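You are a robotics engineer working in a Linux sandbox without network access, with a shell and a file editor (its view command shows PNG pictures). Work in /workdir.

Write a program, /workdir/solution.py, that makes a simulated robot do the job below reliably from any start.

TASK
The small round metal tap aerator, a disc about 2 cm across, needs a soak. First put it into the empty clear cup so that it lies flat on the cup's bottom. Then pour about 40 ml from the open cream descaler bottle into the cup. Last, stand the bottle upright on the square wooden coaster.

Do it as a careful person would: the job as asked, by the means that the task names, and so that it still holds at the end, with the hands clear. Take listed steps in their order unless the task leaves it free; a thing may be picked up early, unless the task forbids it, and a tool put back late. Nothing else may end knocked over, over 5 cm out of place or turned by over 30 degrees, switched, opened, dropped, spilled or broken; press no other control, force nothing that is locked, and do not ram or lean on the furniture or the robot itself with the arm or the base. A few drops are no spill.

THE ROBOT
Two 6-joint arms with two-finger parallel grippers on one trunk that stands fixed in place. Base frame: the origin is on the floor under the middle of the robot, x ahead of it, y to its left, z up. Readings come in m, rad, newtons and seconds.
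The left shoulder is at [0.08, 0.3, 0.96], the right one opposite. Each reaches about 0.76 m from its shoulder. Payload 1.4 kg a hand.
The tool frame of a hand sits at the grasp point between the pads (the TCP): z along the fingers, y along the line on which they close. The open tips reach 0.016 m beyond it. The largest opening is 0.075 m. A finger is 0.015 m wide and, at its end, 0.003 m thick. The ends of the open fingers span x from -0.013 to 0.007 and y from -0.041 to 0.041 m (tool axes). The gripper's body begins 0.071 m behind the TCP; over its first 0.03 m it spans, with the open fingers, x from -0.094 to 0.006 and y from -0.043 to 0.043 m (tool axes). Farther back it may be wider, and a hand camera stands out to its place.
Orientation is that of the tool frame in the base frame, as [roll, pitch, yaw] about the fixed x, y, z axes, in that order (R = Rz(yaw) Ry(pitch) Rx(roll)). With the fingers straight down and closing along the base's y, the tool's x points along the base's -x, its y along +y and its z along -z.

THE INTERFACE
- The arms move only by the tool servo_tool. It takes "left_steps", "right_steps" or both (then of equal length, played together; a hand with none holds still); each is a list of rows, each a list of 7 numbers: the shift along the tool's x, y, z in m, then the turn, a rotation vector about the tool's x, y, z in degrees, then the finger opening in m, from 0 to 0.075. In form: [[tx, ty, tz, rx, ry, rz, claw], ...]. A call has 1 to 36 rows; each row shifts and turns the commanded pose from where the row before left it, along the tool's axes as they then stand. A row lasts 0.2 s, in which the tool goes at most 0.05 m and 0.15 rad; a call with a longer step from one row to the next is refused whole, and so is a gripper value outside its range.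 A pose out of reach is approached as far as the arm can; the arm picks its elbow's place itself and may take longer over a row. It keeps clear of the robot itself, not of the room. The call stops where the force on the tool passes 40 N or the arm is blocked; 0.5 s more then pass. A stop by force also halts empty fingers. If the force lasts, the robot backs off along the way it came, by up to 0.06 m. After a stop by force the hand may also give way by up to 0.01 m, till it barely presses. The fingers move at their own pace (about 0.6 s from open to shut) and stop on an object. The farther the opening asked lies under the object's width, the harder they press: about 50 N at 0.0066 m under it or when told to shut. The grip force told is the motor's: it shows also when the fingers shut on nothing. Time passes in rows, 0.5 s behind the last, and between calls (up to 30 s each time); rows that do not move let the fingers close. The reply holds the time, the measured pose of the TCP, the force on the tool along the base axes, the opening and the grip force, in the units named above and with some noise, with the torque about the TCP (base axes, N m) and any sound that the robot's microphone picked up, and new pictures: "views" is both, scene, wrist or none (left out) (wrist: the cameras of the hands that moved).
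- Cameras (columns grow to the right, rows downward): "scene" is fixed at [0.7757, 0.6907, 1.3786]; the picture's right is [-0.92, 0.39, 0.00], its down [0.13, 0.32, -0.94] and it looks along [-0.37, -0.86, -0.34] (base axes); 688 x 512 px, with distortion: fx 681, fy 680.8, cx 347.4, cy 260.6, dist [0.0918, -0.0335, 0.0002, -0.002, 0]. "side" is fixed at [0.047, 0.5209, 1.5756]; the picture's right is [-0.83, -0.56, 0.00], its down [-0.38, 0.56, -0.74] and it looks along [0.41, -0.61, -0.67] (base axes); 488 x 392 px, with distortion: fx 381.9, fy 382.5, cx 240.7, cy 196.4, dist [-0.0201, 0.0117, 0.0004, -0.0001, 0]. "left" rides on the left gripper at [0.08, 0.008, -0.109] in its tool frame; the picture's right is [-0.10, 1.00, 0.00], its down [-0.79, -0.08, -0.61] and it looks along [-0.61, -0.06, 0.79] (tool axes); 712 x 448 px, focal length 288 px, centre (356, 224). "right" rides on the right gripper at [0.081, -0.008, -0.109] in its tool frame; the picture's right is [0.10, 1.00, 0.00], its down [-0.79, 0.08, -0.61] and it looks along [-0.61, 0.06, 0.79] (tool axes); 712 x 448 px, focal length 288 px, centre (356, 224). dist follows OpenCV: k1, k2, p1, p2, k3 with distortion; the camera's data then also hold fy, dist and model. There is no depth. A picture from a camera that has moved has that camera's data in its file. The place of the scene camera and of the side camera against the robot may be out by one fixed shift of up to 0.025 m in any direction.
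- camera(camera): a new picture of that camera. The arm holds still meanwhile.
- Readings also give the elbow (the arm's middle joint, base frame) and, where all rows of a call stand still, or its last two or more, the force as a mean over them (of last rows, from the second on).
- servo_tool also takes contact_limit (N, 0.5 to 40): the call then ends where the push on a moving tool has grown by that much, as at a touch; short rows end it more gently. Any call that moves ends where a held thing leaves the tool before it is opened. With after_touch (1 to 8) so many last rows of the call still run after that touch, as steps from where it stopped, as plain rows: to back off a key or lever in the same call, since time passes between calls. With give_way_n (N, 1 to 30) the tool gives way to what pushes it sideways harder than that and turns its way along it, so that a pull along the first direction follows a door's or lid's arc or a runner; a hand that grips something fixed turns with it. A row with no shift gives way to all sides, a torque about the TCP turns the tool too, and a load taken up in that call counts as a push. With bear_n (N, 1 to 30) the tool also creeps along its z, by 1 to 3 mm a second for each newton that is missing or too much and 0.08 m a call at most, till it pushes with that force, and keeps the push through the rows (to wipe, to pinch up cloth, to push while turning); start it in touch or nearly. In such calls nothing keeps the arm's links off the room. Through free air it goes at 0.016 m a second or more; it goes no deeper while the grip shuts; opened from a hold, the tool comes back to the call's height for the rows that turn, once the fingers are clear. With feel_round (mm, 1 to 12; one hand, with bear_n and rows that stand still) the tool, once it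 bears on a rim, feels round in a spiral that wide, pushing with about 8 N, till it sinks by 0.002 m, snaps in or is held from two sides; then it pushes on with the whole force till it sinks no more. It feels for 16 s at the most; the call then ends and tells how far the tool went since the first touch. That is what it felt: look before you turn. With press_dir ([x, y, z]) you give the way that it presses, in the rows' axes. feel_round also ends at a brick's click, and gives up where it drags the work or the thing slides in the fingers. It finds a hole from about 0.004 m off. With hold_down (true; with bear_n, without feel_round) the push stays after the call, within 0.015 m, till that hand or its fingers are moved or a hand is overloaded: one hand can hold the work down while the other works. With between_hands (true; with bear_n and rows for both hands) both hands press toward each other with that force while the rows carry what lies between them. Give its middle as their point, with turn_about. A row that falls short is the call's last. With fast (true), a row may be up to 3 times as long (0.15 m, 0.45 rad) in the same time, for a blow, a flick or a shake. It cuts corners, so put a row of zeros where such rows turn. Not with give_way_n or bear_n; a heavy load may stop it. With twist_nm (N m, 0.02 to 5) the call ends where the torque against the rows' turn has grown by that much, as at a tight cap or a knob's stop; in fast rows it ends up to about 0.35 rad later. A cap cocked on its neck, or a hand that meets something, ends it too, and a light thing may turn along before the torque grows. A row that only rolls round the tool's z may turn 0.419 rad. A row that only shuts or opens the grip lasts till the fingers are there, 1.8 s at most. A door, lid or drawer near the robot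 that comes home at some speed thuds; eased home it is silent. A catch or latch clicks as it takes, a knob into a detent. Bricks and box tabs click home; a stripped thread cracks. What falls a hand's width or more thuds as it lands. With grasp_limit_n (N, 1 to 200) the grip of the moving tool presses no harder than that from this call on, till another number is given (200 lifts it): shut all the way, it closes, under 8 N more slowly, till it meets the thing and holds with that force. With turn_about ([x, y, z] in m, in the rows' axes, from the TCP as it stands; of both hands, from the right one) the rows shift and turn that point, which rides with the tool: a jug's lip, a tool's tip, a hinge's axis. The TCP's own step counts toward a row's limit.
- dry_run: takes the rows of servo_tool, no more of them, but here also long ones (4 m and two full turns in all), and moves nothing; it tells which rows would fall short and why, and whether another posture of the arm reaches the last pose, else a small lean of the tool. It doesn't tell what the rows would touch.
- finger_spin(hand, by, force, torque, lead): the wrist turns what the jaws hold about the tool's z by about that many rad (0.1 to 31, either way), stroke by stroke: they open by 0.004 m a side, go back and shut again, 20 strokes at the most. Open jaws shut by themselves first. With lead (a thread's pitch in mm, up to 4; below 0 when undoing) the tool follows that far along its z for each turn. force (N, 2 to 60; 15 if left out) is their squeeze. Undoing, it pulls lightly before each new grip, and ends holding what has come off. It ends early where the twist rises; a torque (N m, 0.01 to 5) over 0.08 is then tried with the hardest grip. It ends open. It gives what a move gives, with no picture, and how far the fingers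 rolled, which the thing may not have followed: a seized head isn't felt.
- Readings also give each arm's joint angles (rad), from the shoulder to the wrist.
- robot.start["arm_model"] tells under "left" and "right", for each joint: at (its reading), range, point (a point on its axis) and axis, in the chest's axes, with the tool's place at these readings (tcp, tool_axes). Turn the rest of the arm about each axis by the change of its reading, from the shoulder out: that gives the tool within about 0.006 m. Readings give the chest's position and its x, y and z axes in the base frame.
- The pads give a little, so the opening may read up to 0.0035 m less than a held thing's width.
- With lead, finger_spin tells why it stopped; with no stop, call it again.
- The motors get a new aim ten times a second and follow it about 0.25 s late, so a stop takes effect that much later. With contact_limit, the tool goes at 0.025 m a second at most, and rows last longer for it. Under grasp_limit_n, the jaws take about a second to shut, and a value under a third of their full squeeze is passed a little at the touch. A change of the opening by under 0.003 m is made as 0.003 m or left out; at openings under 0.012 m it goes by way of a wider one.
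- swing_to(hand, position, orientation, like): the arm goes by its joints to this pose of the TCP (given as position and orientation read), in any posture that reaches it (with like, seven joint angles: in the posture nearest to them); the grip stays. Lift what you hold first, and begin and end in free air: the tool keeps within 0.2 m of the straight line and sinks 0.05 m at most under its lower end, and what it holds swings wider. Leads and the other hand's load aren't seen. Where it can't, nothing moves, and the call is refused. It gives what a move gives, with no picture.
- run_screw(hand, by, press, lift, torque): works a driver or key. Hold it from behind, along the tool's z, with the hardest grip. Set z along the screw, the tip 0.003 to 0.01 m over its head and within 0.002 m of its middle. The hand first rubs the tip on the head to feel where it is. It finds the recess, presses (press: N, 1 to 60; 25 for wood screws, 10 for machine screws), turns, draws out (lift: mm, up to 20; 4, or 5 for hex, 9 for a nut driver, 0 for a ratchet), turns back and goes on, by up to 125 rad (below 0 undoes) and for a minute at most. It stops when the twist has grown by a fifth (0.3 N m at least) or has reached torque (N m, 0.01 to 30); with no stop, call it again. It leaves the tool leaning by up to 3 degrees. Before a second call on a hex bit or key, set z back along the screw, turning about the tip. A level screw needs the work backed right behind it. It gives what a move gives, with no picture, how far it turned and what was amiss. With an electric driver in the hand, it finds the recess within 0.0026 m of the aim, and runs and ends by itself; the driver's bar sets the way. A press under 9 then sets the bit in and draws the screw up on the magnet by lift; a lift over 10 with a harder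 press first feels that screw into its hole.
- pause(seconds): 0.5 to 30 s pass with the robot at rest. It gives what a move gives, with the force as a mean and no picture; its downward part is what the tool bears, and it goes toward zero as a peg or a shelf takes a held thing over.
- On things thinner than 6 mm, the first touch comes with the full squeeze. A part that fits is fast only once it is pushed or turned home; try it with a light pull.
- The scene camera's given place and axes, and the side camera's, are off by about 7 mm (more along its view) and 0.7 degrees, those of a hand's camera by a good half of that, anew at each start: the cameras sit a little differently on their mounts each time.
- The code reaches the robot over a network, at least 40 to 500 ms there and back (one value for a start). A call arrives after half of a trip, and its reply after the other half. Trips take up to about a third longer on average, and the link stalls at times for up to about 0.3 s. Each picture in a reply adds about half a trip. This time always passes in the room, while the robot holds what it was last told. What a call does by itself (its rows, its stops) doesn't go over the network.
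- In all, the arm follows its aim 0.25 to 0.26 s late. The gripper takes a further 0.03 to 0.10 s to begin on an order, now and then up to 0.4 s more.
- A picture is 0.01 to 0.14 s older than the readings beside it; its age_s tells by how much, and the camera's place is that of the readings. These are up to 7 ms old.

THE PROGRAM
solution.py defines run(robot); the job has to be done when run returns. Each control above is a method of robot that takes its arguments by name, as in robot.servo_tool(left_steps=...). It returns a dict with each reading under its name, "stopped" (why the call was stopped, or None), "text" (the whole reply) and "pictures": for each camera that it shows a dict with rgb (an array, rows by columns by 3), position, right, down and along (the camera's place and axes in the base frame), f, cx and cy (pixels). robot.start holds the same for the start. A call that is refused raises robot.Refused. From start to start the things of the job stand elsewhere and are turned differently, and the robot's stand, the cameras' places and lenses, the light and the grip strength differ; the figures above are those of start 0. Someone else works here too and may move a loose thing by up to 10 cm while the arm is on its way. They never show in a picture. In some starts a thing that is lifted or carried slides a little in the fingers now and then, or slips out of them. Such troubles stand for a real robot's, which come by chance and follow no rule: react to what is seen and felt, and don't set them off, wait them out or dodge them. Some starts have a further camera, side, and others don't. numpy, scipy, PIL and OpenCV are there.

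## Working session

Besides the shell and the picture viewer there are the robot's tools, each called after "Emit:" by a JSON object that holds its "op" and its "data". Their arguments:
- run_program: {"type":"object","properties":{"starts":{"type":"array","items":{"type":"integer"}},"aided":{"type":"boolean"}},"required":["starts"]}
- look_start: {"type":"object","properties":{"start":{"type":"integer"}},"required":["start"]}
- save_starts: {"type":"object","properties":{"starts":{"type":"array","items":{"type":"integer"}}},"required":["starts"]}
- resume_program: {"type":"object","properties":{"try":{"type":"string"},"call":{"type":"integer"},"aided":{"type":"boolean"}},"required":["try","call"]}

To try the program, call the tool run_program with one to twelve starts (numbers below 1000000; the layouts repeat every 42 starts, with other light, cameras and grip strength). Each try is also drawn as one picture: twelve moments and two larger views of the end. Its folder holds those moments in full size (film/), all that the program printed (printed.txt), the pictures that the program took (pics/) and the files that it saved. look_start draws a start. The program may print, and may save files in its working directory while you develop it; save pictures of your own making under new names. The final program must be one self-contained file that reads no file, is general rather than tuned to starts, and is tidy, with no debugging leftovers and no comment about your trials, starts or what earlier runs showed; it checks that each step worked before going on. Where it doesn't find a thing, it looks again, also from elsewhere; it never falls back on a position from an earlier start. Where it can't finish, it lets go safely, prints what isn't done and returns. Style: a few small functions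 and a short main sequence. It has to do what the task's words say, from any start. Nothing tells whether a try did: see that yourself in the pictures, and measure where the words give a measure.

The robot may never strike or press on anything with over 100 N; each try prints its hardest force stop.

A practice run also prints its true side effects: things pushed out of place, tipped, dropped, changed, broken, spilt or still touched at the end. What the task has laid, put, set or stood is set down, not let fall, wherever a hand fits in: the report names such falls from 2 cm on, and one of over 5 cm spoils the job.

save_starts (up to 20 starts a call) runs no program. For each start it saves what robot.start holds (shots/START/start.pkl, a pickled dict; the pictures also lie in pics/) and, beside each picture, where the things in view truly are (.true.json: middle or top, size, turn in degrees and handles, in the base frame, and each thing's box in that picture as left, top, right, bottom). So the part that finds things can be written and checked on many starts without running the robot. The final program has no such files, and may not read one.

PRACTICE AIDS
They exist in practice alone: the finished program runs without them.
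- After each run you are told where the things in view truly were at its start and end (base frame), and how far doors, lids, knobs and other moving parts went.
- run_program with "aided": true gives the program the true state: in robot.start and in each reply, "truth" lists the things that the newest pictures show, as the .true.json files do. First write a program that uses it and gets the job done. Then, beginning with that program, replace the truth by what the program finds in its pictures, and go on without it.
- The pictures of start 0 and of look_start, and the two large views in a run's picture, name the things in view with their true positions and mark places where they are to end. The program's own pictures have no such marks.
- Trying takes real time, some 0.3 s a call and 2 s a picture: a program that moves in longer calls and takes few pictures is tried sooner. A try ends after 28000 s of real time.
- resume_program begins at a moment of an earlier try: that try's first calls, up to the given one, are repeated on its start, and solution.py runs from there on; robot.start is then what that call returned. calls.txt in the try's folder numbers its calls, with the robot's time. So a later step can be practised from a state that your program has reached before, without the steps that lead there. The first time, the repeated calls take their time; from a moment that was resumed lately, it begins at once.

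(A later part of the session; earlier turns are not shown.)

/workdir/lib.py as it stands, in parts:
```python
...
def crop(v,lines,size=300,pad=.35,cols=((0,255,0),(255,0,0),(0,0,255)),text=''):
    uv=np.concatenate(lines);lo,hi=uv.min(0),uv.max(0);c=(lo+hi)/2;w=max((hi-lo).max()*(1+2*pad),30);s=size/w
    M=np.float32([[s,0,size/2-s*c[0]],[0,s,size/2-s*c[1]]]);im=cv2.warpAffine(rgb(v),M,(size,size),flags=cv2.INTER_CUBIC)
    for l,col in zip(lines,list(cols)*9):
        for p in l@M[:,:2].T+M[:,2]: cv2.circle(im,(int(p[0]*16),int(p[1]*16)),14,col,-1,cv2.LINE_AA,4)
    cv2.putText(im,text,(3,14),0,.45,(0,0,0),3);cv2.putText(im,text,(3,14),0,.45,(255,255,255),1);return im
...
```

Emit:
{"op": "run_program", "data": {"starts": [129,130,131,132,133,134,135,136,137,138]}}

```text
start 129: the program ran to its end; ended at 531 s after 290 calls; force stops 0; side effects: none; picture: runs/065_start129/film.png
truly, at the start (base frame, m): tap aerator middle [0.618, 0.109, 0.906], turned 154.0 degrees; dosing cup middle [0.526, 0.121, 0.93], turned -4.0 degrees; descaler bottle middle [0.718, 0.011, 0.965], turned -137.0 degrees; split wooden coaster middle [0.505, -0.095, 0.906], turned -138.0 degrees; touch-up paint tray middle [0.53, 0.36, 0.91], turned -90.0 degrees; paint pad middle [0.53, 0.241, 0.927], turned -90.0 degrees; pressure sprayer middle [0.63, -0.38, 1.006], turned -90.0 degrees; left tool drawer middle [0.636, 0.33, 0.761], slid to 0.0 (shut 0.0, open 0.336); right tool drawer middle [0.636, -0.33, 0.761], slid to 0.0 (shut 0.0, open 0.336); trimmer battery middle [0.58, 0.5, 0.932], turned -90.0 degrees; glue gun switch middle [0.722, 0.262, 0.935], turned to -0.0 degrees (shut 0.0, open 40.0); sprayer vent key middle [0.676, -0.379, 1.056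], slid to -0.0 (shut 0.0, open 0.003); sprayer thumb trigger middle [0.63, -0.441, 1.105], slid to -0.0 (shut 0.0, open 0.003); glue gun middle [0.769, 0.25, 0.915], turned -90.0 degrees; sprayer pump handle middle [0.63, -0.379, 1.141], slid to -0.0 (shut 0.0, open 0.09); glue gun trigger middle [0.772, 0.267, 0.915], slid to -0.0 (shut 0.0, open 0.014)
truly, at the end (base frame, m): dosing cup middle [0.526, 0.128, 0.93], turned 2.0 degrees; descaler bottle middle [0.508, -0.087, 0.977], turned -131.0 degrees; split wooden coaster middle [0.505, -0.095, 0.906], turned -138.0 degrees; touch-up paint tray middle [0.53, 0.36, 0.91], turned -90.0 degrees; paint pad middle [0.53, 0.241, 0.927], turned -90.0 degrees; sprayer pump handle middle [0.63, -0.379, 1.141], slid to -0.0 (shut 0.0, open 0.09); sprayer thumb trigger middle [0.63, -0.441, 1.105], slid to -0.0 (shut 0.0, open 0.003); pressure sprayer middle [0.63, -0.38, 1.006], turned -90.0 degrees; trimmer battery middle [0.58, 0.5, 0.932], turned -90.0 degrees; sprayer vent key middle [0.676, -0.379, 1.056], slid to -0.0 (shut 0.0, open 0.003)
truly, parts that move: left tool drawer slides from 0 (shut) to 336 (open) mm: 0 at the start, 0 to 0 on the way, 0 at the end; right tool drawer slides from 0 (shut) to 336 (open) mm: 0 at the start, 0 to 0 on the way, 0 at the end; glue gun switch turns from 0 (shut) to 40 (open) degrees: -0 at the start, -0 to -0 on the way, -0 at the end; sprayer vent key slides from 0 (shut) to 3 (open) mm: -0 at the start, -0 to -0 on the way, -0 at the end; sprayer thumb trigger slides from 0 (shut) to 3 (open) mm: -0 at the start, -0 to -0 on the way, -0 at the end; sprayer pump handle slides from 0 (shut) to 90 (open) mm: -0 at the start, -0 to -0 on the way, -0 at the end; glue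 gun trigger slides from 0 (shut) to 14 (open) mm: -0 at the start, -0 to -0 on the way, -0 at the end; lantern switch turns from 0 (shut) to 40 (open) degrees: 0 at the start, 0 to 0 on the way, 0 at the end
Taking a fresh look, since the bottle is not where it was
The cup holds about 41 ml.

start 130: the program ran to its end; ended at 340 s after 206 calls; force stops 0; side effects: none; picture: runs/065_start130/film.png
truly, at the start (base frame, m): tap aerator middle [0.66, 0.209, 0.906], turned 84.0 degrees; dosing cup middle [0.464, 0.113, 0.93], turned 163.0 degrees; descaler bottle middle [0.736, -0.042, 0.965], turned -152.0 degrees; split wooden coaster middle [0.475, -0.072, 0.906], turned 142.0 degrees; paint pad middle [0.48, 0.316, 0.927], turned -90.0 degrees; dish soap bottle flip lid middle [0.184, -0.532, 0.776], turned to -0.0 degrees (shut 0.0, open 150.0); soap bar middle [0.169, -0.536, 0.973], turned 179.0 degrees; pressure sprayer middle [0.58, -0.305, 1.006], turned -90.0 degrees; soap bar middle [0.166, -0.536, 1.0], turned -177.0 degrees; dish soap bottle flip lid middle [0.185, -0.586, 0.776], turned to -0.0 degrees (shut 0.0, open 150.0); dish soap bottle middle [0.184, -0.533, 0.666], turned 179.0 degrees; soap bar middle [0.168, -0.606, 0.973], turned 177.0 degrees; soap bar middle [0.167, -0.606, 1.0], turned 179.0 degrees; touch-up paint tray middle [0.48, 0.61, 0.91], turned -90.0 degrees; sprayer thumb trigger middle [0.58, -0.366, 1.105], slid to -0.0 (shut 0.0, open 0.003); sprayer vent key middle [0.626, -0.304, 1.056], slid to -0.0 (shut 0.0, open 0.003)
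truly, at the end (base frame, m): dosing cup middle [0.464, 0.114, 0.93], turned 161.0 degrees; descaler bottle middle [0.464, -0.087, 0.977], turned -152.0 degrees; split wooden coaster middle [0.475, -0.072, 0.906], turned 142.0 degrees; soap bar middle [0.166, -0.536, 1.0], turned -177.0 degrees; sprayer pump handle middle [0.58, -0.304, 1.141], slid to -0.0 (shut 0.0, open 0.09); sprayer thumb trigger middle [0.58, -0.366, 1.105], slid to -0.0 (shut 0.0, open 0.003); paint pad middle [0.48, 0.316, 0.927], turned -90.0 degrees; soap bar middle [0.169, -0.536, 0.973], turned 179.0 degrees; pressure sprayer middle [0.58, -0.305, 1.006], turned -90.0 degrees; soap bar middle [0.167, -0.606, 1.0], turned 179.0 degrees; toothpaste tube middle [0.046, -0.527, 1.03], turned -179.0 degrees; sprayer vent key middle [0.626, -0.304, 1.056], slid to -0.0 (shut 0.0, open 0.003); soap bar middle [0.168, -0.606, 0.973], turned 177.0 degrees; toothpaste tube middle [0.04, -0.573, 1.03], turned -176.0 degrees; soap bar middle [0.169, -0.676, 1.0], turned -177.0 degrees; toothpaste tube middle [0.046, -0.619, 1.03], turned 177.0 degrees
truly, parts that move: dish soap bottle flip lid turns from 0 (shut) to 150 (open) degrees: -0 at the start, -0 to -0 on the way, -0 at the end; dish soap bottle flip lid turns from 0 (shut) to 150 (open) degrees: -0 at the start, -0 to -0 on the way, -0 at the end; sprayer thumb trigger slides from 0 (shut) to 3 (open) mm: -0 at the start, -0 to -0 on the way, -0 at the end; sprayer vent key slides from 0 (shut) to 3 (open) mm: -0 at the start, -0 to -0 on the way, -0 at the end; sprayer pump handle slides from 0 (shut) to 90 (open) mm: -0 at the start, -0 to -0 on the way, -0 at the end; lantern switch turns from 0 (shut) to 40 (open) degrees: 0 at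 the start, 0 to 0 on the way, 0 at the end; glue gun switch turns from 0 (shut) to 40 (open) degrees: -0 at the start, -0 to -0 on the way, -0 at the end; right tool drawer slides from 0 (shut) to 336 (open) mm: 0 at the start, 0 to 0 on the way, 0 at the end
Taking a fresh look, since the cup has been moved
The cup holds about 41 ml.

start 131: the program ran to its end; ended at 267 s after 186 calls; force stops 0; side effects: none; picture: runs/065_start131/film.png
truly, at the start (base frame, m): tap aerator middle [0.591, 0.228, 0.906], turned -162.0 degrees; dosing cup middle [0.491, 0.092, 0.93], turned 99.0 degrees; descaler bottle middle [0.719, -0.106, 0.965], turned -155.0 degrees; split wooden coaster middle [0.599, -0.186, 0.906], turned -89.0 degrees; paint pad middle [0.53, 0.249, 0.927], turned -90.0 degrees; pressure sprayer middle [0.63, -0.372, 1.006], turned -90.0 degrees; touch-up paint tray middle [0.53, 0.56, 0.91], turned -90.0 degrees; right tool drawer middle [0.636, -0.13, 0.761], slid to 0.0 (shut 0.0, open 0.336); sprayer vent key middle [0.676, -0.371, 1.056], slid to -0.0 (shut 0.0, open 0.003); dish soap bottle flip lid middle [0.234, -0.582, 0.776], turned to -0.0 degrees (shut 0.0, open 150.0); sprayer thumb trigger middle [0.63, -0.433, 1.105], slid to -0.0 (shut 0.0, open 0.003); soap bar middle [0.219, -0.586, 0.973], turned 179.0 degrees; sprayer pump handle middle [0.63, -0.371, 1.141], slid to -0.0 (shut 0.0, open 0.09); left tool drawer middle [0.636, 0.53, 0.761], slid to 0.0 (shut 0.0, open 0.336); soap bar middle [0.216, -0.586, 1.0], turned -177.0 degrees; glue gun middle [0.769, 0.45, 0.915], turned -90.0 degrees
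truly, at the end (base frame, m): dosing cup middle [0.491, 0.092, 0.93], turned 99.0 degrees; descaler bottle middle [0.616, -0.19, 0.977], turned -177.0 degrees; split wooden coaster middle [0.599, -0.186, 0.906], turned -89.0 degrees; soap bar middle [0.216, -0.586, 1.0], turned -177.0 degrees; soap bar middle [0.219, -0.586, 0.973], turned 179.0 degrees; sprayer pump handle middle [0.63, -0.371, 1.141], slid to -0.0 (shut 0.0, open 0.09); paint pad middle [0.53, 0.249, 0.927], turned -90.0 degrees; toothpaste tube middle [0.096, -0.577, 1.03], turned -179.0 degrees; sprayer thumb trigger middle [0.63, -0.433, 1.105], slid to -0.0 (shut 0.0, open 0.003); pressure sprayer middle [0.63, -0.372, 1.006], turned -90.0 degrees; soap bar middle [0.217, -0.656, 1.0], turned 179.0 degrees; soap bar middle [0.218, -0.656, 0.973], turned 177.0 degrees; toothpaste tube middle [0.09, -0.623, 1.03], turned -176.0 degrees; sprayer vent key middle [0.676, -0.371, 1.056], slid to -0.0 (shut 0.0, open 0.003); touch-up paint tray middle [0.53, 0.56, 0.91], turned -90.0 degrees; shampoo bottle flip lid middle [-0.018, -0.577, 1.166], turned to -0.0 degrees (shut 0.0, open 150.0)
truly, parts that move: right tool drawer slides from 0 (shut) to 336 (open) mm: 0 at the start, 0 to 0 on the way, 0 at the end; sprayer vent key slides from 0 (shut) to 3 (open) mm: -0 at the start, -0 to -0 on the way, -0 at the end; dish soap bottle flip lid turns from 0 (shut) to 150 (open) degrees: -0 at the start, -0 to -0 on the way, -0 at the end; sprayer thumb trigger slides from 0 (shut) to 3 (open) mm: -0 at the start, -0 to -0 on the way, -0 at the end; sprayer pump handle slides from 0 (shut) to 90 (open) mm: -0 at the start, -0 to -0 on the way, -0 at the end; left tool drawer slides from 0 (shut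) to 336 (open) mm: 0 at the start, 0 to 0 on the way, 0 at the end; dish soap bottle flip lid turns from 0 (shut) to 150 (open) degrees: -0 at the start, -0 to -0 on the way, -0 at the end; dish soap bottle flip lid turns from 0 (shut) to 150 (open) degrees: -0 at the start, -0 to -0 on the way, -0 at the end
The cup holds about 38 ml.

start 132: the program ran to its end; ended at 444 s after 257 calls; force stops 0; side effects: none; picture: runs/065_start132/film.png
truly, at the start (base frame, m): tap aerator middle [0.425, 0.199, 0.906], turned 145.0 degrees; dosing cup middle [0.642, -0.05, 0.93], turned 131.0 degrees; descaler bottle middle [0.624, -0.234, 0.965], turned 94.0 degrees; split wooden coaster middle [0.505, -0.205, 0.906], turned -77.0 degrees; paint pad middle [0.48, 0.224, 0.927], turned -90.0 degrees; touch-up paint tray middle [0.48, 0.46, 0.91], turned -90.0 degrees; pressure sprayer middle [0.58, -0.397, 1.006], turned -90.0 degrees; right tool drawer middle [0.586, -0.23, 0.761], slid to 0.0 (shut 0.0, open 0.336); left tool drawer middle [0.586, 0.43, 0.761], slid to 0.0 (shut 0.0, open 0.336); trimmer battery middle [0.53, 0.6, 0.932], turned -90.0 degrees; sprayer vent key middle [0.626, -0.396, 1.056], slid to -0.0 (shut 0.0, open 0.003); sprayer thumb trigger middle [0.58, -0.458, 1.105], slid to -0.0 (shut 0.0, open 0.003); sprayer pump handle middle [0.58, -0.396, 1.141], slid to -0.0 (shut 0.0, open 0.09); glue gun middle [0.719, 0.35, 0.915], turned -90.0 degrees; soap bar middle [0.169, -0.686, 0.973], turned 179.0 degrees; glue gun trigger middle [0.722, 0.367, 0.915], slid to -0.0 (shut 0.0, open 0.014)
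truly, at the end (base frame, m): dosing cup middle [0.647, -0.039, 0.93], turned 134.0 degrees; descaler bottle middle [0.497, -0.199, 0.977], turned 161.0 degrees; split wooden coaster middle [0.505, -0.205, 0.906], turned -77.0 degrees; sprayer pump handle middle [0.58, -0.396, 1.141], slid to -0.0 (shut 0.0, open 0.09); paint pad middle [0.48, 0.224, 0.927], turned -90.0 degrees; sprayer thumb trigger middle [0.58, -0.458, 1.105], slid to -0.0 (shut 0.0, open 0.003); touch-up paint tray middle [0.48, 0.46, 0.91], turned -90.0 degrees; pressure sprayer middle [0.58, -0.397, 1.006], turned -90.0 degrees; sprayer vent key middle [0.626, -0.396, 1.056], slid to -0.0 (shut 0.0, open 0.003); soap bar middle [0.166, -0.686, 1.0], turned -177.0 degrees; trimmer battery middle [0.53, 0.6, 0.932], turned -90.0 degrees; soap bar middle [0.169, -0.686, 0.973], turned 179.0 degrees; glue gun switch middle [0.672, 0.362, 0.935], turned to -0.0 degrees (shut 0.0, open 40.0); toothpaste tube middle [0.046, -0.677, 1.03], turned -179.0 degrees
truly, parts that move: right tool drawer slides from 0 (shut) to 336 (open) mm: 0 at the start, 0 to 0 on the way, 0 at the end; left tool drawer slides from 0 (shut) to 336 (open) mm: 0 at the start, 0 to 0 on the way, 0 at the end; sprayer vent key slides from 0 (shut) to 3 (open) mm: -0 at the start, -0 to -0 on the way, -0 at the end; sprayer thumb trigger slides from 0 (shut) to 3 (open) mm: -0 at the start, -0 to -0 on the way, -0 at the end; sprayer pump handle slides from 0 (shut) to 90 (open) mm: -0 at the start, -0 to -0 on the way, -0 at the end; glue gun trigger slides from 0 (shut) to 14 (open) mm: -0 at the start, -0 to -0 on the way, -0 at the end; glue gun switch turns from 0 (shut) to 40 (open) degrees: -0 at the start, -0 to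 -0 on the way, -0 at the end; lantern switch turns from 0 (shut) to 40 (open) degrees: 0 at the start, 0 to 0 on the way, 0 at the end
The cup holds about 38 ml.

start 133: the program ran to its end; ended at 370 s after 241 calls; force stops 0; side effects: none; picture: runs/065_start133/film.png
truly, at the start (base frame, m): tap aerator middle [0.546, 0.07, 0.906], turned 76.0 degrees; dosing cup middle [0.508, -0.061, 0.93], turned 118.0 degrees; descaler bottle middle [0.605, -0.028, 0.965], turned -133.0 degrees; split wooden coaster middle [0.585, -0.169, 0.906], turned -83.0 degrees; paint pad middle [0.481, 0.27, 0.927], turned -90.0 degrees; touch-up paint tray middle [0.53, 0.46, 0.91], turned -90.0 degrees; pressure sprayer middle [0.581, -0.351, 1.006], turned -90.0 degrees; right tool drawer middle [0.636, -0.23, 0.761], slid to 0.0 (shut 0.0, open 0.336); sprayer vent key middle [0.627, -0.35, 1.056], slid to -0.0 (shut 0.0, open 0.003); sprayer thumb trigger middle [0.581, -0.412, 1.105], slid to -0.0 (shut 0.0, open 0.003); left tool drawer middle [0.636, 0.43, 0.761], slid to 0.0 (shut 0.0, open 0.336); sprayer pump handle middle [0.581, -0.35, 1.141], slid to -0.0 (shut 0.0, open 0.09); soap bar middle [0.219, -0.686, 0.973], turned 179.0 degrees; trimmer battery middle [0.58, 0.6, 0.932], turned -90.0 degrees; soap bar middle [0.216, -0.686, 1.0], turned -177.0 degrees; glue gun middle [0.769, 0.35, 0.915], turned -90.0 degrees
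truly, at the end (base frame, m): dosing cup middle [0.506, -0.061, 0.93], turned 114.0 degrees; descaler bottle middle [0.594, -0.175, 0.977], turned 164.0 degrees; split wooden coaster middle [0.585, -0.169, 0.906], turned -83.0 degrees; sprayer pump handle middle [0.581, -0.35, 1.141], slid to -0.0 (shut 0.0, open 0.09); paint pad middle [0.481, 0.27, 0.927], turned -90.0 degrees; sprayer thumb trigger middle [0.581, -0.412, 1.105], slid to -0.0 (shut 0.0, open 0.003); pressure sprayer middle [0.581, -0.351, 1.006], turned -90.0 degrees; sprayer vent key middle [0.627, -0.35, 1.056], slid to -0.0 (shut 0.0, open 0.003); touch-up paint tray middle [0.53, 0.46, 0.91], turned -90.0 degrees; soap bar middle [0.216, -0.686, 1.0], turned -177.0 degrees; soap bar middle [0.219, -0.686, 0.973], turned 179.0 degrees; toothpaste tube middle [0.096, -0.677, 1.03], turned -179.0 degrees; trimmer battery middle [0.58, 0.6, 0.932], turned -90.0 degrees
truly, parts that move: right tool drawer slides from 0 (shut) to 336 (open) mm: 0 at the start, 0 to 0 on the way, 0 at the end; sprayer vent key slides from 0 (shut) to 3 (open) mm: -0 at the start, -0 to -0 on the way, -0 at the end; sprayer thumb trigger slides from 0 (shut) to 3 (open) mm: -0 at the start, -0 to -0 on the way, -0 at the end; left tool drawer slides from 0 (shut) to 336 (open) mm: 0 at the start, 0 to 0 on the way, 0 at the end; sprayer pump handle slides from 0 (shut) to 90 (open) mm: -0 at the start, -0 to -0 on the way, -0 at the end; lantern switch turns from 0 (shut) to 40 (open) degrees: 0 at the start, 0 to 0 on the way, 0 at the end; glue gun switch turns from 0 (shut) to 40 (open) degrees: -0 at the start, -0 to -0 on the way, -0 at the end; glue gun trigger slides from 0 (shut) to 14 (open) mm: -0 at the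 start, -0 to -0 on the way, -0 at the end
Taking a fresh look, since something slipped out of the right hand
The cup holds about 44 ml.

start 134: the program ran to its end; ended at 592 s after 315 calls; force stops 0; side effects: none; picture: runs/065_start134/film.png
truly, at the start (base frame, m): tap aerator middle [0.483, 0.219, 0.906], turned -79.0 degrees; dosing cup middle [0.707, 0.155, 0.93], turned -4.0 degrees; descaler bottle middle [0.708, -0.057, 0.965], turned 55.0 degrees; split wooden coaster middle [0.532, -0.006, 0.906], turned 30.0 degrees; paint pad middle [0.53, 0.312, 0.927], turned -90.0 degrees; touch-up paint tray middle [0.53, 0.46, 0.91], turned -90.0 degrees; pressure sprayer middle [0.63, -0.309, 1.006], turned -90.0 degrees; right tool drawer middle [0.636, -0.23, 0.761], slid to 0.0 (shut 0.0, open 0.336); left tool drawer middle [0.636, 0.43, 0.761], slid to 0.0 (shut 0.0, open 0.336); sprayer vent key middle [0.676, -0.308, 1.056], slid to -0.0 (shut 0.0, open 0.003); glue gun switch middle [0.722, 0.362, 0.935], turned to -0.0 degrees (shut 0.0, open 40.0); sprayer pump handle middle [0.63, -0.308, 1.141], slid to -0.0 (shut 0.0, open 0.09); trimmer battery middle [0.58, 0.6, 0.932], turned -90.0 degrees; glue gun middle [0.769, 0.35, 0.915], turned -90.0 degrees; glue gun trigger middle [0.772, 0.367, 0.915], slid to -0.0 (shut 0.0, open 0.014); soap bar middle [0.219, -0.686, 0.973], turned 179.0 degrees
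truly, at the end (base frame, m): dosing cup middle [0.697, 0.157, 0.93], turned -1.0 degrees; descaler bottle middle [0.537, -0.008, 0.977], turned 103.0 degrees; split wooden coaster middle [0.532, -0.006, 0.906], turned 30.0 degrees; paint pad middle [0.53, 0.312, 0.927], turned -90.0 degrees; sprayer pump handle middle [0.63, -0.308, 1.141], slid to -0.0 (shut 0.0, open 0.09); touch-up paint tray middle [0.53, 0.46, 0.91], turned -90.0 degrees; pressure sprayer middle [0.63, -0.309, 1.006], turned -90.0 degrees; sprayer vent key middle [0.676, -0.308, 1.056], slid to -0.0 (shut 0.0, open 0.003); soap bar middle [0.216, -0.686, 1.0], turned -177.0 degrees; soap bar middle [0.219, -0.686, 0.973], turned 179.0 degrees; toothpaste tube middle [0.096, -0.677, 1.03], turned -179.0 degrees; trimmer battery middle [0.58, 0.6, 0.932], turned -90.0 degrees
truly, parts that move: right tool drawer slides from 0 (shut) to 336 (open) mm: 0 at the start, 0 to 0 on the way, 0 at the end; left tool drawer slides from 0 (shut) to 336 (open) mm: 0 at the start, 0 to 0 on the way, 0 at the end; sprayer vent key slides from 0 (shut) to 3 (open) mm: -0 at the start, -0 to -0 on the way, -0 at the end; glue gun switch turns from 0 (shut) to 40 (open) degrees: -0 at the start, -0 to -0 on the way, -0 at the end; sprayer pump handle slides from 0 (shut) to 90 (open) mm: -0 at the start, -0 to -0 on the way, -0 at the end; glue gun trigger slides from 0 (shut) to 14 (open) mm: -0 at the start, -0 to -0 on the way, -0 at the end; sprayer thumb trigger slides from 0 (shut) to 3 (open) mm: -0 at the start, -0 to -0 on the way, -0 at the end; lantern switch turns from 0 (shut) to 40 (open) degrees: 0 at the start, 0 to 0 on the way, 0 at the end
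Taking a fresh look, since the bottle has been moved
The cup holds about 44 ml.

start 135: the program ran to its end; ended at 1255 s after 548 calls; force stops 0; side effects: dose cup tipped; dose cup on the floor; dose cup was pushed out of place; dose cup was dropped, not set down; picture: runs/065_start135/film.png
truly, at the start (base frame, m): tap aerator middle [0.568, 0.106, 0.906], turned -177.0 degrees; dosing cup middle [0.711, 0.003, 0.93], turned 17.0 degrees; descaler bottle middle [0.773, -0.154, 0.965], turned -12.0 degrees; split wooden coaster middle [0.55, -0.128, 0.906], turned -86.0 degrees; paint pad middle [0.58, 0.238, 0.927], turned -90.0 degrees; touch-up paint tray middle [0.58, 0.46, 0.91], turned -90.0 degrees; pressure sprayer middle [0.68, -0.383, 1.006], turned -90.0 degrees; right tool drawer middle [0.686, -0.23, 0.761], slid to 0.0 (shut 0.0, open 0.336); left tool drawer middle [0.686, 0.43, 0.761], slid to 0.0 (shut 0.0, open 0.336); sprayer vent key middle [0.726, -0.382, 1.056], slid to -0.0 (shut 0.0, open 0.003); trimmer battery middle [0.63, 0.6, 0.932], turned -90.0 degrees; glue gun switch middle [0.772, 0.362, 0.935], turned to -0.0 degrees (shut 0.0, open 40.0); sprayer thumb trigger middle [0.68, -0.444, 1.105], slid to -0.0 (shut 0.0, open 0.003); sprayer pump handle middle [0.68, -0.382, 1.141], slid to -0.0 (shut 0.0, open 0.09); glue gun middle [0.819, 0.35, 0.915], turned -90.0 degrees; dish soap bottle flip lid middle [0.284, -0.682, 0.776], turned to -0.0 degrees (shut 0.0, open 150.0)
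truly, at the end (base frame, m): descaler bottle middle [0.66, -0.087, 0.965], turned -7.0 degrees; split wooden coaster middle [0.55, -0.128, 0.906], turned -86.0 degrees; paint pad middle [0.58, 0.238, 0.927], turned -90.0 degrees; sprayer pump handle middle [0.68, -0.382, 1.141], slid to -0.0 (shut 0.0, open 0.09); soap bar middle [0.266, -0.686, 1.0], turned -177.0 degrees; soap bar middle [0.269, -0.686, 0.973], turned 179.0 degrees; sprayer thumb trigger middle [0.68, -0.444, 1.105], slid to -0.0 (shut 0.0, open 0.003); toothpaste tube middle [0.146, -0.677, 1.03], turned -179.0 degrees; pressure sprayer middle [0.68, -0.383, 1.006], turned -90.0 degrees; touch-up paint tray middle [0.58, 0.46, 0.91], turned -90.0 degrees; descaler cap middle [0.85, -0.03, 0.91], turned 0.0 degrees; sprayer vent key middle [0.726, -0.382, 1.056], slid to -0.0 (shut 0.0, open 0.003); toothpaste tube middle [0.14, -0.723, 1.03], turned -176.0 degrees; shampoo bottle middle [0.032, -0.678, 1.061], turned -175.0 degrees; soap bar middle [0.267, -0.756, 1.0], turned 179.0 degrees
truly, parts that move: right tool drawer slides from 0 (shut) to 336 (open) mm: 0 at the start, 0 to 0 on the way, 0 at the end; left tool drawer slides from 0 (shut) to 336 (open) mm: 0 at the start, 0 to 0 on the way, 0 at the end; sprayer vent key slides from 0 (shut) to 3 (open) mm: -0 at the start, -0 to -0 on the way, -0 at the end; glue gun switch turns from 0 (shut) to 40 (open) degrees: -0 at the start, -0 to -0 on the way, -0 at the end; sprayer thumb trigger slides from 0 (shut) to 3 (open) mm: -0 at the start, -0 to -0 on the way, -0 at the end; sprayer pump handle slides from 0 (shut) to 90 (open) mm: -0 at the start, -0 to -0 on the way, -0 at the end; dish soap bottle flip lid turns from 0 (shut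) to 150 (open) degrees: -0 at the start, -0 to -0 on the way, -0 at the end; lantern switch turns from 0 (shut) to 40 (open) degrees: 0 at the start, 0 to 0 on the way, 0 at the end
Taking a fresh look, since the cup is not where it was
Taking a fresh look, since the cup is not where it was
Taking a fresh look, since the cup is not where it was
Taking a fresh look, since the cup is not where it was
Taking a fresh look, since the cup is not where it was
Taking a fresh look, since the cup is not where it was
Taking a fresh look, since the cup is not where it was
Taking a fresh look, since the cup is not where it was
Taking a fresh look, since the cup is not where it was
Taking a fresh look, since the cup is not where it was
Could not clear up: the cup is not where it was
Not done: put aerator in cup, pour descaler, stand bottle on coaster

start 136: the program ran to its end; ended at 792 s after 398 calls; force stops 0; side effects: none; picture: runs/065_start136/film.png
truly, at the start (base frame, m): tap aerator middle [0.542, 0.067, 0.906], turned 163.0 degrees; dosing cup middle [0.603, -0.024, 0.93], turned 119.0 degrees; descaler bottle middle [0.738, 0.03, 0.965], turned 163.0 degrees; split wooden coaster middle [0.681, -0.152, 0.906], turned 86.0 degrees; paint pad middle [0.58, 0.226, 0.927], turned -90.0 degrees; touch-up paint tray middle [0.58, 0.46, 0.91], turned -90.0 degrees; pressure sprayer middle [0.68, -0.395, 1.006], turned -90.0 degrees; right tool drawer middle [0.686, -0.23, 0.761], slid to 0.0 (shut 0.0, open 0.336); left tool drawer middle [0.686, 0.43, 0.761], slid to 0.0 (shut 0.0, open 0.336); glue gun switch middle [0.772, 0.362, 0.935], turned to -0.0 degrees (shut 0.0, open 40.0); trimmer battery middle [0.63, 0.6, 0.932], turned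 -90.0 degrees; sprayer vent key middle [0.726, -0.394, 1.056], slid to -0.0 (shut 0.0, open 0.003); sprayer thumb trigger middle [0.68, -0.456, 1.105], slid to -0.0 (shut 0.0, open 0.003); sprayer pump handle middle [0.68, -0.394, 1.141], slid to -0.0 (shut 0.0, open 0.09); glue gun middle [0.819, 0.35, 0.915], turned -90.0 degrees; dish soap bottle flip lid middle [0.284, -0.682, 0.776], turned to -0.0 degrees (shut 0.0, open 150.0)
truly, at the end (base frame, m): dosing cup middle [0.626, 0.065, 0.93], turned 108.0 degrees; descaler bottle middle [0.69, -0.153, 0.977], turned 124.0 degrees; split wooden coaster middle [0.681, -0.152, 0.906], turned 86.0 degrees; paint pad middle [0.58, 0.226, 0.927], turned -90.0 degrees; touch-up paint tray middle [0.58, 0.46, 0.91], turned -90.0 degrees; sprayer pump handle middle [0.68, -0.394, 1.141], slid to -0.0 (shut 0.0, open 0.09); soap bar middle [0.266, -0.686, 1.0], turned -177.0 degrees; soap bar middle [0.269, -0.686, 0.973], turned 179.0 degrees; sprayer thumb trigger middle [0.68, -0.456, 1.105], slid to -0.0 (shut 0.0, open 0.003); toothpaste tube middle [0.146, -0.677, 1.03], turned -179.0 degrees; pressure sprayer middle [0.68, -0.395, 1.006], turned -90.0 degrees; sprayer vent key middle [0.726, -0.394, 1.056], slid to -0.0 (shut 0.0, open 0.003); toothpaste tube middle [0.14, -0.723, 1.03], turned -176.0 degrees
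truly, parts that move: right tool drawer slides from 0 (shut) to 336 (open) mm: 0 at the start, 0 to 0 on the way, 0 at the end; left tool drawer slides from 0 (shut) to 336 (open) mm: 0 at the start, 0 to 0 on the way, 0 at the end; glue gun switch turns from 0 (shut) to 40 (open) degrees: -0 at the start, -0 to -0 on the way, -0 at the end; sprayer vent key slides from 0 (shut) to 3 (open) mm: -0 at the start, -0 to -0 on the way, -0 at the end; sprayer thumb trigger slides from 0 (shut) to 3 (open) mm: -0 at the start, -0 to -0 on the way, -0 at the end; sprayer pump handle slides from 0 (shut) to 90 (open) mm: -0 at the start, -0 to -0 on the way, -0 at the end; dish soap bottle flip lid turns from 0 (shut) to 150 (open) degrees: -0 at the start, -0 to -0 on the way, -0 at the end; shampoo bottle flip lid turns from 0 (shut) to 150 (open) degrees: -0 at the start, -0 to -0 on the way, -0 at the end
Taking a fresh look, since the cup has been moved
Taking a fresh look, since something slipped out of the left hand
The cup holds about 39 ml.

start 137: the program ran to its end; ended at 267 s after 202 calls; force stops 0; side effects: none; picture: runs/065_start137/film.png
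truly, at the start (base frame, m): tap aerator middle [0.506, 0.165, 0.906], turned 114.0 degrees; dosing cup middle [0.452, -0.021, 0.93], turned -8.0 degrees; descaler bottle middle [0.614, -0.074, 0.965], turned 135.0 degrees; split wooden coaster middle [0.418, -0.132, 0.906], turned 122.0 degrees; paint pad middle [0.38, 0.258, 0.927], turned -90.0 degrees; soap bar middle [0.066, -0.636, 1.0], turned -177.0 degrees; soap bar middle [0.069, -0.636, 0.973], turned 179.0 degrees; sprayer thumb trigger middle [0.48, -0.424, 1.105], slid to -0.0 (shut 0.0, open 0.003); touch-up paint tray middle [0.38, 0.51, 0.91], turned -90.0 degrees; pressure sprayer middle [0.48, -0.363, 1.006], turned -90.0 degrees; sprayer pump handle middle [0.48, -0.362, 1.141], slid to -0.0 (shut 0.0, open 0.09); soap bar middle [0.067, -0.706, 1.0], turned 179.0 degrees; glue gun switch middle [0.572, 0.412, 0.935], turned to -0.0 degrees (shut 0.0, open 40.0); sprayer vent key middle [0.526, -0.362, 1.056], slid to -0.0 (shut 0.0, open 0.003); glue gun middle [0.619, 0.4, 0.915], turned -90.0 degrees; toothpaste tube middle [-0.054, -0.627, 1.03], turned -179.0 degrees
truly, at the end (base frame, m): dosing cup middle [0.452, -0.019, 0.93], turned -9.0 degrees; descaler bottle middle [0.423, -0.131, 0.977], turned 133.0 degrees; split wooden coaster middle [0.418, -0.132, 0.906], turned 122.0 degrees; sprayer pump handle middle [0.48, -0.362, 1.141], slid to -0.0 (shut 0.0, open 0.09); sprayer thumb trigger middle [0.48, -0.424, 1.105], slid to -0.0 (shut 0.0, open 0.003); pressure sprayer middle [0.48, -0.363, 1.006], turned -90.0 degrees; sprayer vent key middle [0.526, -0.362, 1.056], slid to -0.0 (shut 0.0, open 0.003); paint pad middle [0.38, 0.258, 0.927], turned -90.0 degrees; touch-up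 paint tray middle [0.38, 0.51, 0.91], turned -90.0 degrees; glue gun switch middle [0.572, 0.412, 0.935], turned to -0.0 degrees (shut 0.0, open 40.0); glue gun middle [0.619, 0.4, 0.915], turned -90.0 degrees; soap bar middle [0.066, -0.636, 1.0], turned -177.0 degrees; glue gun trigger middle [0.622, 0.417, 0.915], slid to -0.0 (shut 0.0, open 0.014); trimmer battery middle [0.43, 0.65, 0.932], turned -90.0 degrees; soap bar middle [0.069, -0.636, 0.973], turned 179.0 degrees
truly, parts that move: sprayer thumb trigger slides from 0 (shut) to 3 (open) mm: -0 at the start, -0 to -0 on the way, -0 at the end; sprayer pump handle slides from 0 (shut) to 90 (open) mm: -0 at the start, -0 to -0 on the way, -0 at the end; glue gun switch turns from 0 (shut) to 40 (open) degrees: -0 at the start, -0 to -0 on the way, -0 at the end; sprayer vent key slides from 0 (shut) to 3 (open) mm: -0 at the start, -0 to -0 on the way, -0 at the end; dish soap bottle flip lid turns from 0 (shut) to 150 (open) degrees: -0 at the start, -0 to -0 on the way, -0 at the end; glue gun trigger slides from 0 (shut) to 14 (open) mm: -0 at the start, -0 to -0 on the way, -0 at the end; lantern battery bay spring contact slides from 0 (shut) to 4 (open) mm: -0 at the start, -0 to -0 on the way, -0 at the end; right tool drawer slides from 0 (shut) to 336 (open) mm: 0 at the start, 0 to 0 on the way, 0 at the end
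The cup holds about 41 ml.

start 138: the program ran to its end; ended at 352 s after 222 calls; force stops 0; side effects: none; picture: runs/065_start138/film.png
truly, at the start (base frame, m): tap aerator middle [0.687, 0.137, 0.906], turned -90.0 degrees; dosing cup middle [0.525, -0.035, 0.93], turned 12.0 degrees; descaler bottle middle [0.694, -0.066, 0.965], turned -49.0 degrees; split wooden coaster middle [0.522, -0.171, 0.906], turned -54.0 degrees; touch-up paint tray middle [0.53, 0.41, 0.91], turned -90.0 degrees; paint pad middle [0.53, 0.184, 0.927], turned -90.0 degrees; right tool drawer middle [0.636, -0.28, 0.761], slid to 0.0 (shut 0.0, open 0.336); left tool drawer middle [0.636, 0.38, 0.761], slid to 0.0 (shut 0.0, open 0.336); pressure sprayer middle [0.63, -0.437, 1.006], turned -90.0 degrees; trimmer battery middle [0.58, 0.55, 0.932], turned -90.0 degrees; glue gun switch middle [0.722, 0.312, 0.935], turned to -0.0 degrees (shut 0.0, open 40.0); glue gun middle [0.769, 0.3, 0.915], turned -90.0 degrees; sprayer vent key middle [0.676, -0.436, 1.056], slid to -0.0 (shut 0.0, open 0.003); sprayer pump handle middle [0.63, -0.436, 1.141], slid to -0.0 (shut 0.0, open 0.09); glue gun trigger middle [0.772, 0.317, 0.915], slid to -0.0 (shut 0.0, open 0.014); sprayer thumb trigger middle [0.63, -0.498, 1.105], slid to -0.0 (shut 0.0, open 0.003)
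truly, at the end (base frame, m): dosing cup middle [0.524, -0.035, 0.93], turned 13.0 degrees; descaler bottle middle [0.523, -0.176, 0.977], turned -55.0 degrees; split wooden coaster middle [0.522, -0.171, 0.906], turned -54.0 degrees; touch-up paint tray middle [0.53, 0.41, 0.91], turned -90.0 degrees; sprayer pump handle middle [0.63, -0.436, 1.141], slid to -0.0 (shut 0.0, open 0.09); paint pad middle [0.53, 0.184, 0.927], turned -90.0 degrees; sprayer thumb trigger middle [0.63, -0.498, 1.105], slid to -0.0 (shut 0.0, open 0.003); pressure sprayer middle [0.63, -0.437, 1.006], turned -90.0 degrees; sprayer vent key middle [0.676, -0.436, 1.056], slid to -0.0 (shut 0.0, open 0.003); trimmer battery middle [0.58, 0.55, 0.932], turned -90.0 degrees; soap bar middle [0.216, -0.736, 1.0], turned -177.0 degrees; soap bar middle [0.219, -0.736, 0.973], turned 179.0 degrees
truly, parts that move: right tool drawer slides from 0 (shut) to 336 (open) mm: 0 at the start, 0 to 0 on the way, 0 at the end; left tool drawer slides from 0 (shut) to 336 (open) mm: 0 at the start, 0 to 0 on the way, 0 at the end; glue gun switch turns from 0 (shut) to 40 (open) degrees: -0 at the start, -0 to -0 on the way, -0 at the end; sprayer vent key slides from 0 (shut) to 3 (open) mm: -0 at the start, -0 to -0 on the way, -0 at the end; sprayer pump handle slides from 0 (shut) to 90 (open) mm: -0 at the start, -0 to -0 on the way, -0 at the end; glue gun trigger slides from 0 (shut) to 14 (open) mm: -0 at the start, -0 to -0 on the way, -0 at the end; sprayer thumb trigger slides from 0 (shut) to 3 (open) mm: -0 at the start, -0 to -0 on the way, -0 at the end; lantern battery bay spring contact slides from 0 (shut) to 4 (open) mm: -0 at the start, -0 to -0 on the way, -0 at the end
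The cup holds about 40 ml.
```

```bash
cd /workdir; cmp solution.py final.py && echo same; ls runs | grep 065; tail -n 20 runs/065_start135/printed.txt; tail -n 25 runs/065_start135/calls.txt | cut -c1-200; for s in 133 136; do echo == $s; cat runs/065_start$s/printed.txt | cut -c1-200 | tail -n 15; done
```

```text
same
065_start129
065_start130
065_start131
065_start132
065_start133
065_start134
065_start135
065_start136
065_start137
065_start138
Taking a fresh look, since the cup is not where it was
Taking a fresh look, since the cup is not where it was
Taking a fresh look, since the cup is not where it was
Taking a fresh look, since the cup is not where it was
Taking a fresh look, since the cup is not where it was
Taking a fresh look, since the cup is not where it was
Taking a fresh look, since the cup is not where it was
Taking a fresh look, since the cup is not where it was
Taking a fresh look, since the cup is not where it was
Taking a fresh look, since the cup is not where it was
Could not clear up: the cup is not where it was
Not done: put aerator in cup, pour descaler, stand bottle on coaster
524 1197.5 s servo_tool
525 1197.7 s camera
526 1199.6 s servo_tool
527 1205.4 s servo_tool
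528 1205.7 s camera
529 1208.3 s servo_tool
530 1214.2 s servo_tool
531 1214.5 s camera
532 1217.2 s servo_tool
533 1223.7 s servo_tool
534 1227.5 s servo_tool
535 1227.8 s camera
536 1228.2 s camera
537 1230.5 s servo_tool
538 1232.6 s servo_tool
539 1234.1 s servo_tool
540 1235.8 s servo_tool
541 1239.5 s servo_tool
542 1241.6 s servo_tool
543 1243.5 s servo_tool
544 1247.1 s servo_tool
545 1247.3 s camera
546 1247.7 s camera
547 1248.1 s camera
548 1254.6 s camera
== 133
Taking a fresh look, since something slipped out of the right hand
The cup holds about 44 ml.
== 136
Taking a fresh look, since the cup has been moved
Taking a fresh look, since something slipped out of the left hand
The cup holds about 39 ml.
```

View /workdir/runs/065_start135/film.png

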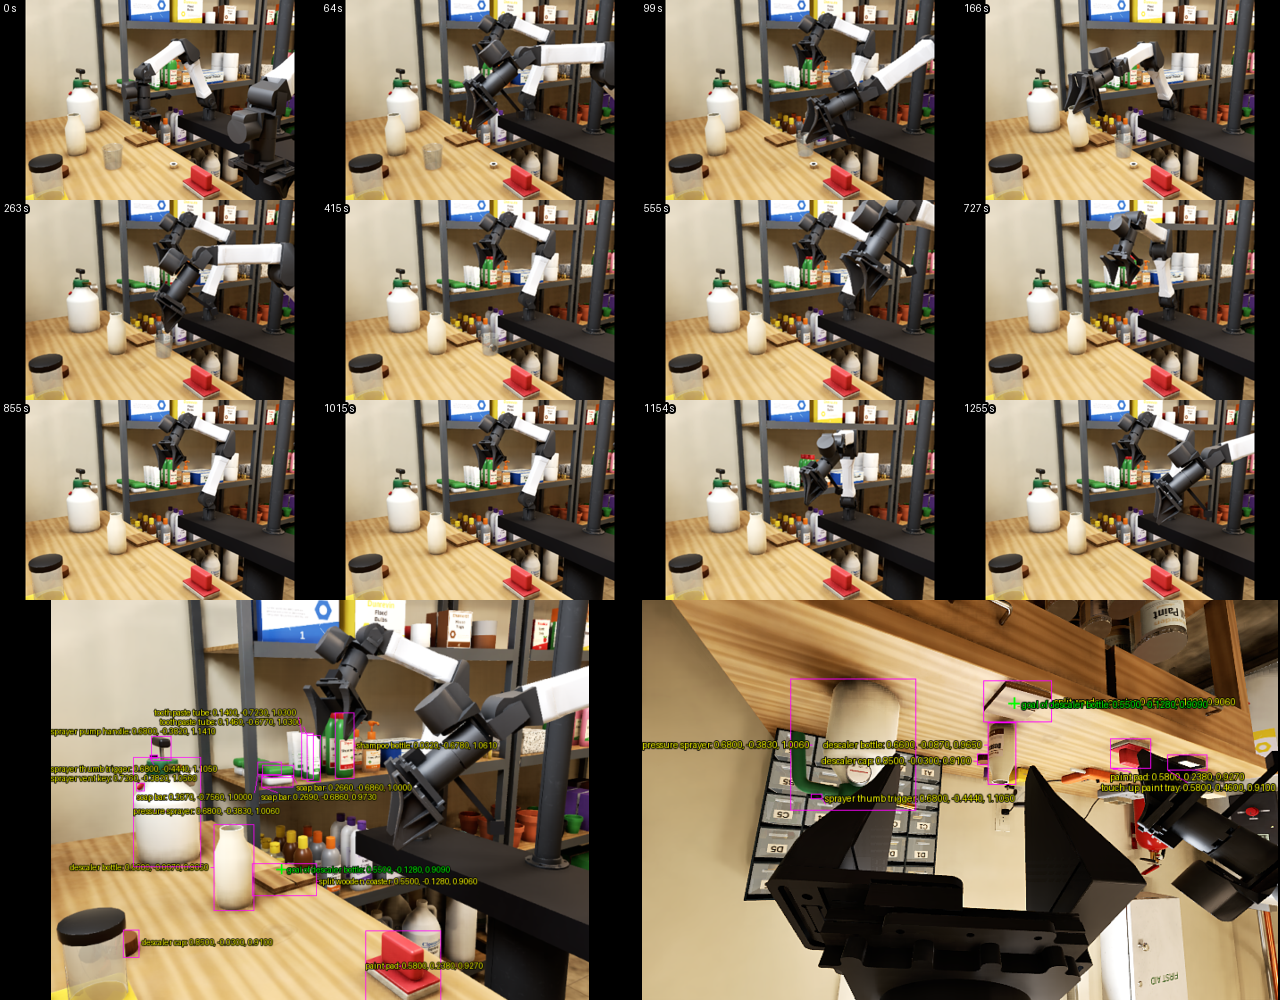

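```bash
cd /workdir; ls runs/065_start135/pics | wc -l; awk '$2>395 && $2<560' runs/065_start135/calls.txt | head -70 | tr '\n' ';'; echo; python3 -c "
from PIL import Image, ImageDraw
ss=[129,130,131,132,133,134,136,137,138]
W=Image.new('RGB',(640*3,400*3))
for i,s in enumerate(ss):
    im=Image.open(f'runs/065_start{s}/film.png').convert('RGB')
    w,h=im.size
    c=im.crop((0,h-400,640,h))
    ImageDraw.Draw(c).text((4,4),str(s),fill=(255,255,255))
    W.paste(c,(640*(i%3),400*(i//3)))
W.save('/tmp/ends065.png')
"; ls runs/065_start135/pics | sed -n '1,200p' | grep png | tr '\n' ' ' | cut -c1-2500
```

```text
342
181 397.6 s servo_tool;182 397.8 s camera;183 398.1 s camera;184 402.7 s servo_tool;185 404.8 s servo_tool;186 414.5 s servo_tool;187 418.6 s servo_tool;188 418.9 s camera;189 420.8 s servo_tool;190 421.8 s servo_tool;191 422.7 s servo_tool;192 423.7 s servo_tool;193 424.7 s servo_tool;194 424.9 s camera;195 425.5 s camera;196 428.7 s servo_tool;197 429.7 s servo_tool;198 430.8 s servo_tool;199 433.1 s servo_tool;200 434.2 s servo_tool;201 435.4 s servo_tool;202 436.5 s servo_tool;203 441.3 s servo_tool;204 443.0 s servo_tool;205 447.3 s servo_tool;206 447.6 s camera;207 448.0 s camera;208 452.8 s servo_tool;209 455.1 s servo_tool;210 465.6 s servo_tool;211 469.6 s servo_tool;212 469.8 s camera;213 471.5 s servo_tool;214 472.4 s servo_tool;215 473.4 s servo_tool;216 473.6 s camera;217 474.2 s camera;218 477.3 s servo_tool;219 478.2 s servo_tool;220 479.2 s servo_tool;221 480.2 s servo_tool;222 482.8 s servo_tool;223 483.9 s servo_tool;224 485.1 s servo_tool;225 486.2 s servo_tool;226 490.8 s servo_tool;227 492.6 s servo_tool;228 496.7 s servo_tool;229 496.9 s camera;230 497.2 s camera;231 499.9 s servo_tool;232 502.1 s servo_tool;233 505.6 s servo_tool;234 507.8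 s servo_tool;235 509.3 s servo_tool;236 511.1 s servo_tool;237 512.8 s swing_to;238 513.1 s camera;239 514.9 s swing_to;240 515.1 s camera;241 516.8 s servo_tool;242 518.9 s swing_to;243 519.2 s camera;244 521.0 s swing_to;245 521.2 s camera;246 522.9 s servo_tool;247 523.4 s camera;248 523.8 s camera;249 539.7 s servo_tool;250 539.9 s camera;
000_left.png 000_right.png 000_scene.png 000_side.png 005_left.png 007_left.png 011_right.png 013_right.png 016_scene.png 017_side.png 022_scene.png 023_side.png 024_right.png 025_left.png 032_left.png 040_scene.png 041_side.png 042_right.png 059_left.png 066_scene.png 067_side.png 068_left.png 069_right.png 074_right.png 084_scene.png 085_side.png 086_left.png 087_right.png 111_right.png 117_scene.png 118_side.png 119_right.png 120_left.png 125_left.png 139_left.png 144_left.png 150_left.png 163_left.png 164_left.png 170_left.png 173_left.png 174_left.png 189_left.png 190_left.png 196_left.png 199_left.png 200_left.png 213_left.png 214_left.png 220_left.png 226_left.png 227_left.png 239_left.png 240_left.png 246_left.png 250_left.png 251_left.png 264_left.png 265_left.png 273_left.png 275_left.png 279_right.png 281_right.png 283_scene.png 284_side.png 286_left.png 289_right.png 293_left.png 296_right.png 300_right.png 301_right.png 310_left.png 312_left.png 315_right.png 317_right.png 319_scene.png 320_side.png 322_left.png 325_right.png 328_left.png 332_right.png 336_left.png 337_left.png 346_left.png 348_left.png 351_right.png 353_right.png 355_scene.png 356_side.png 358_left.png 361_right.png 364_left.png 368_right.png 372_right.png 373_right.png 381_left.png 383_left.png 387_right.png 389_right.png 391_scene.png 
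```

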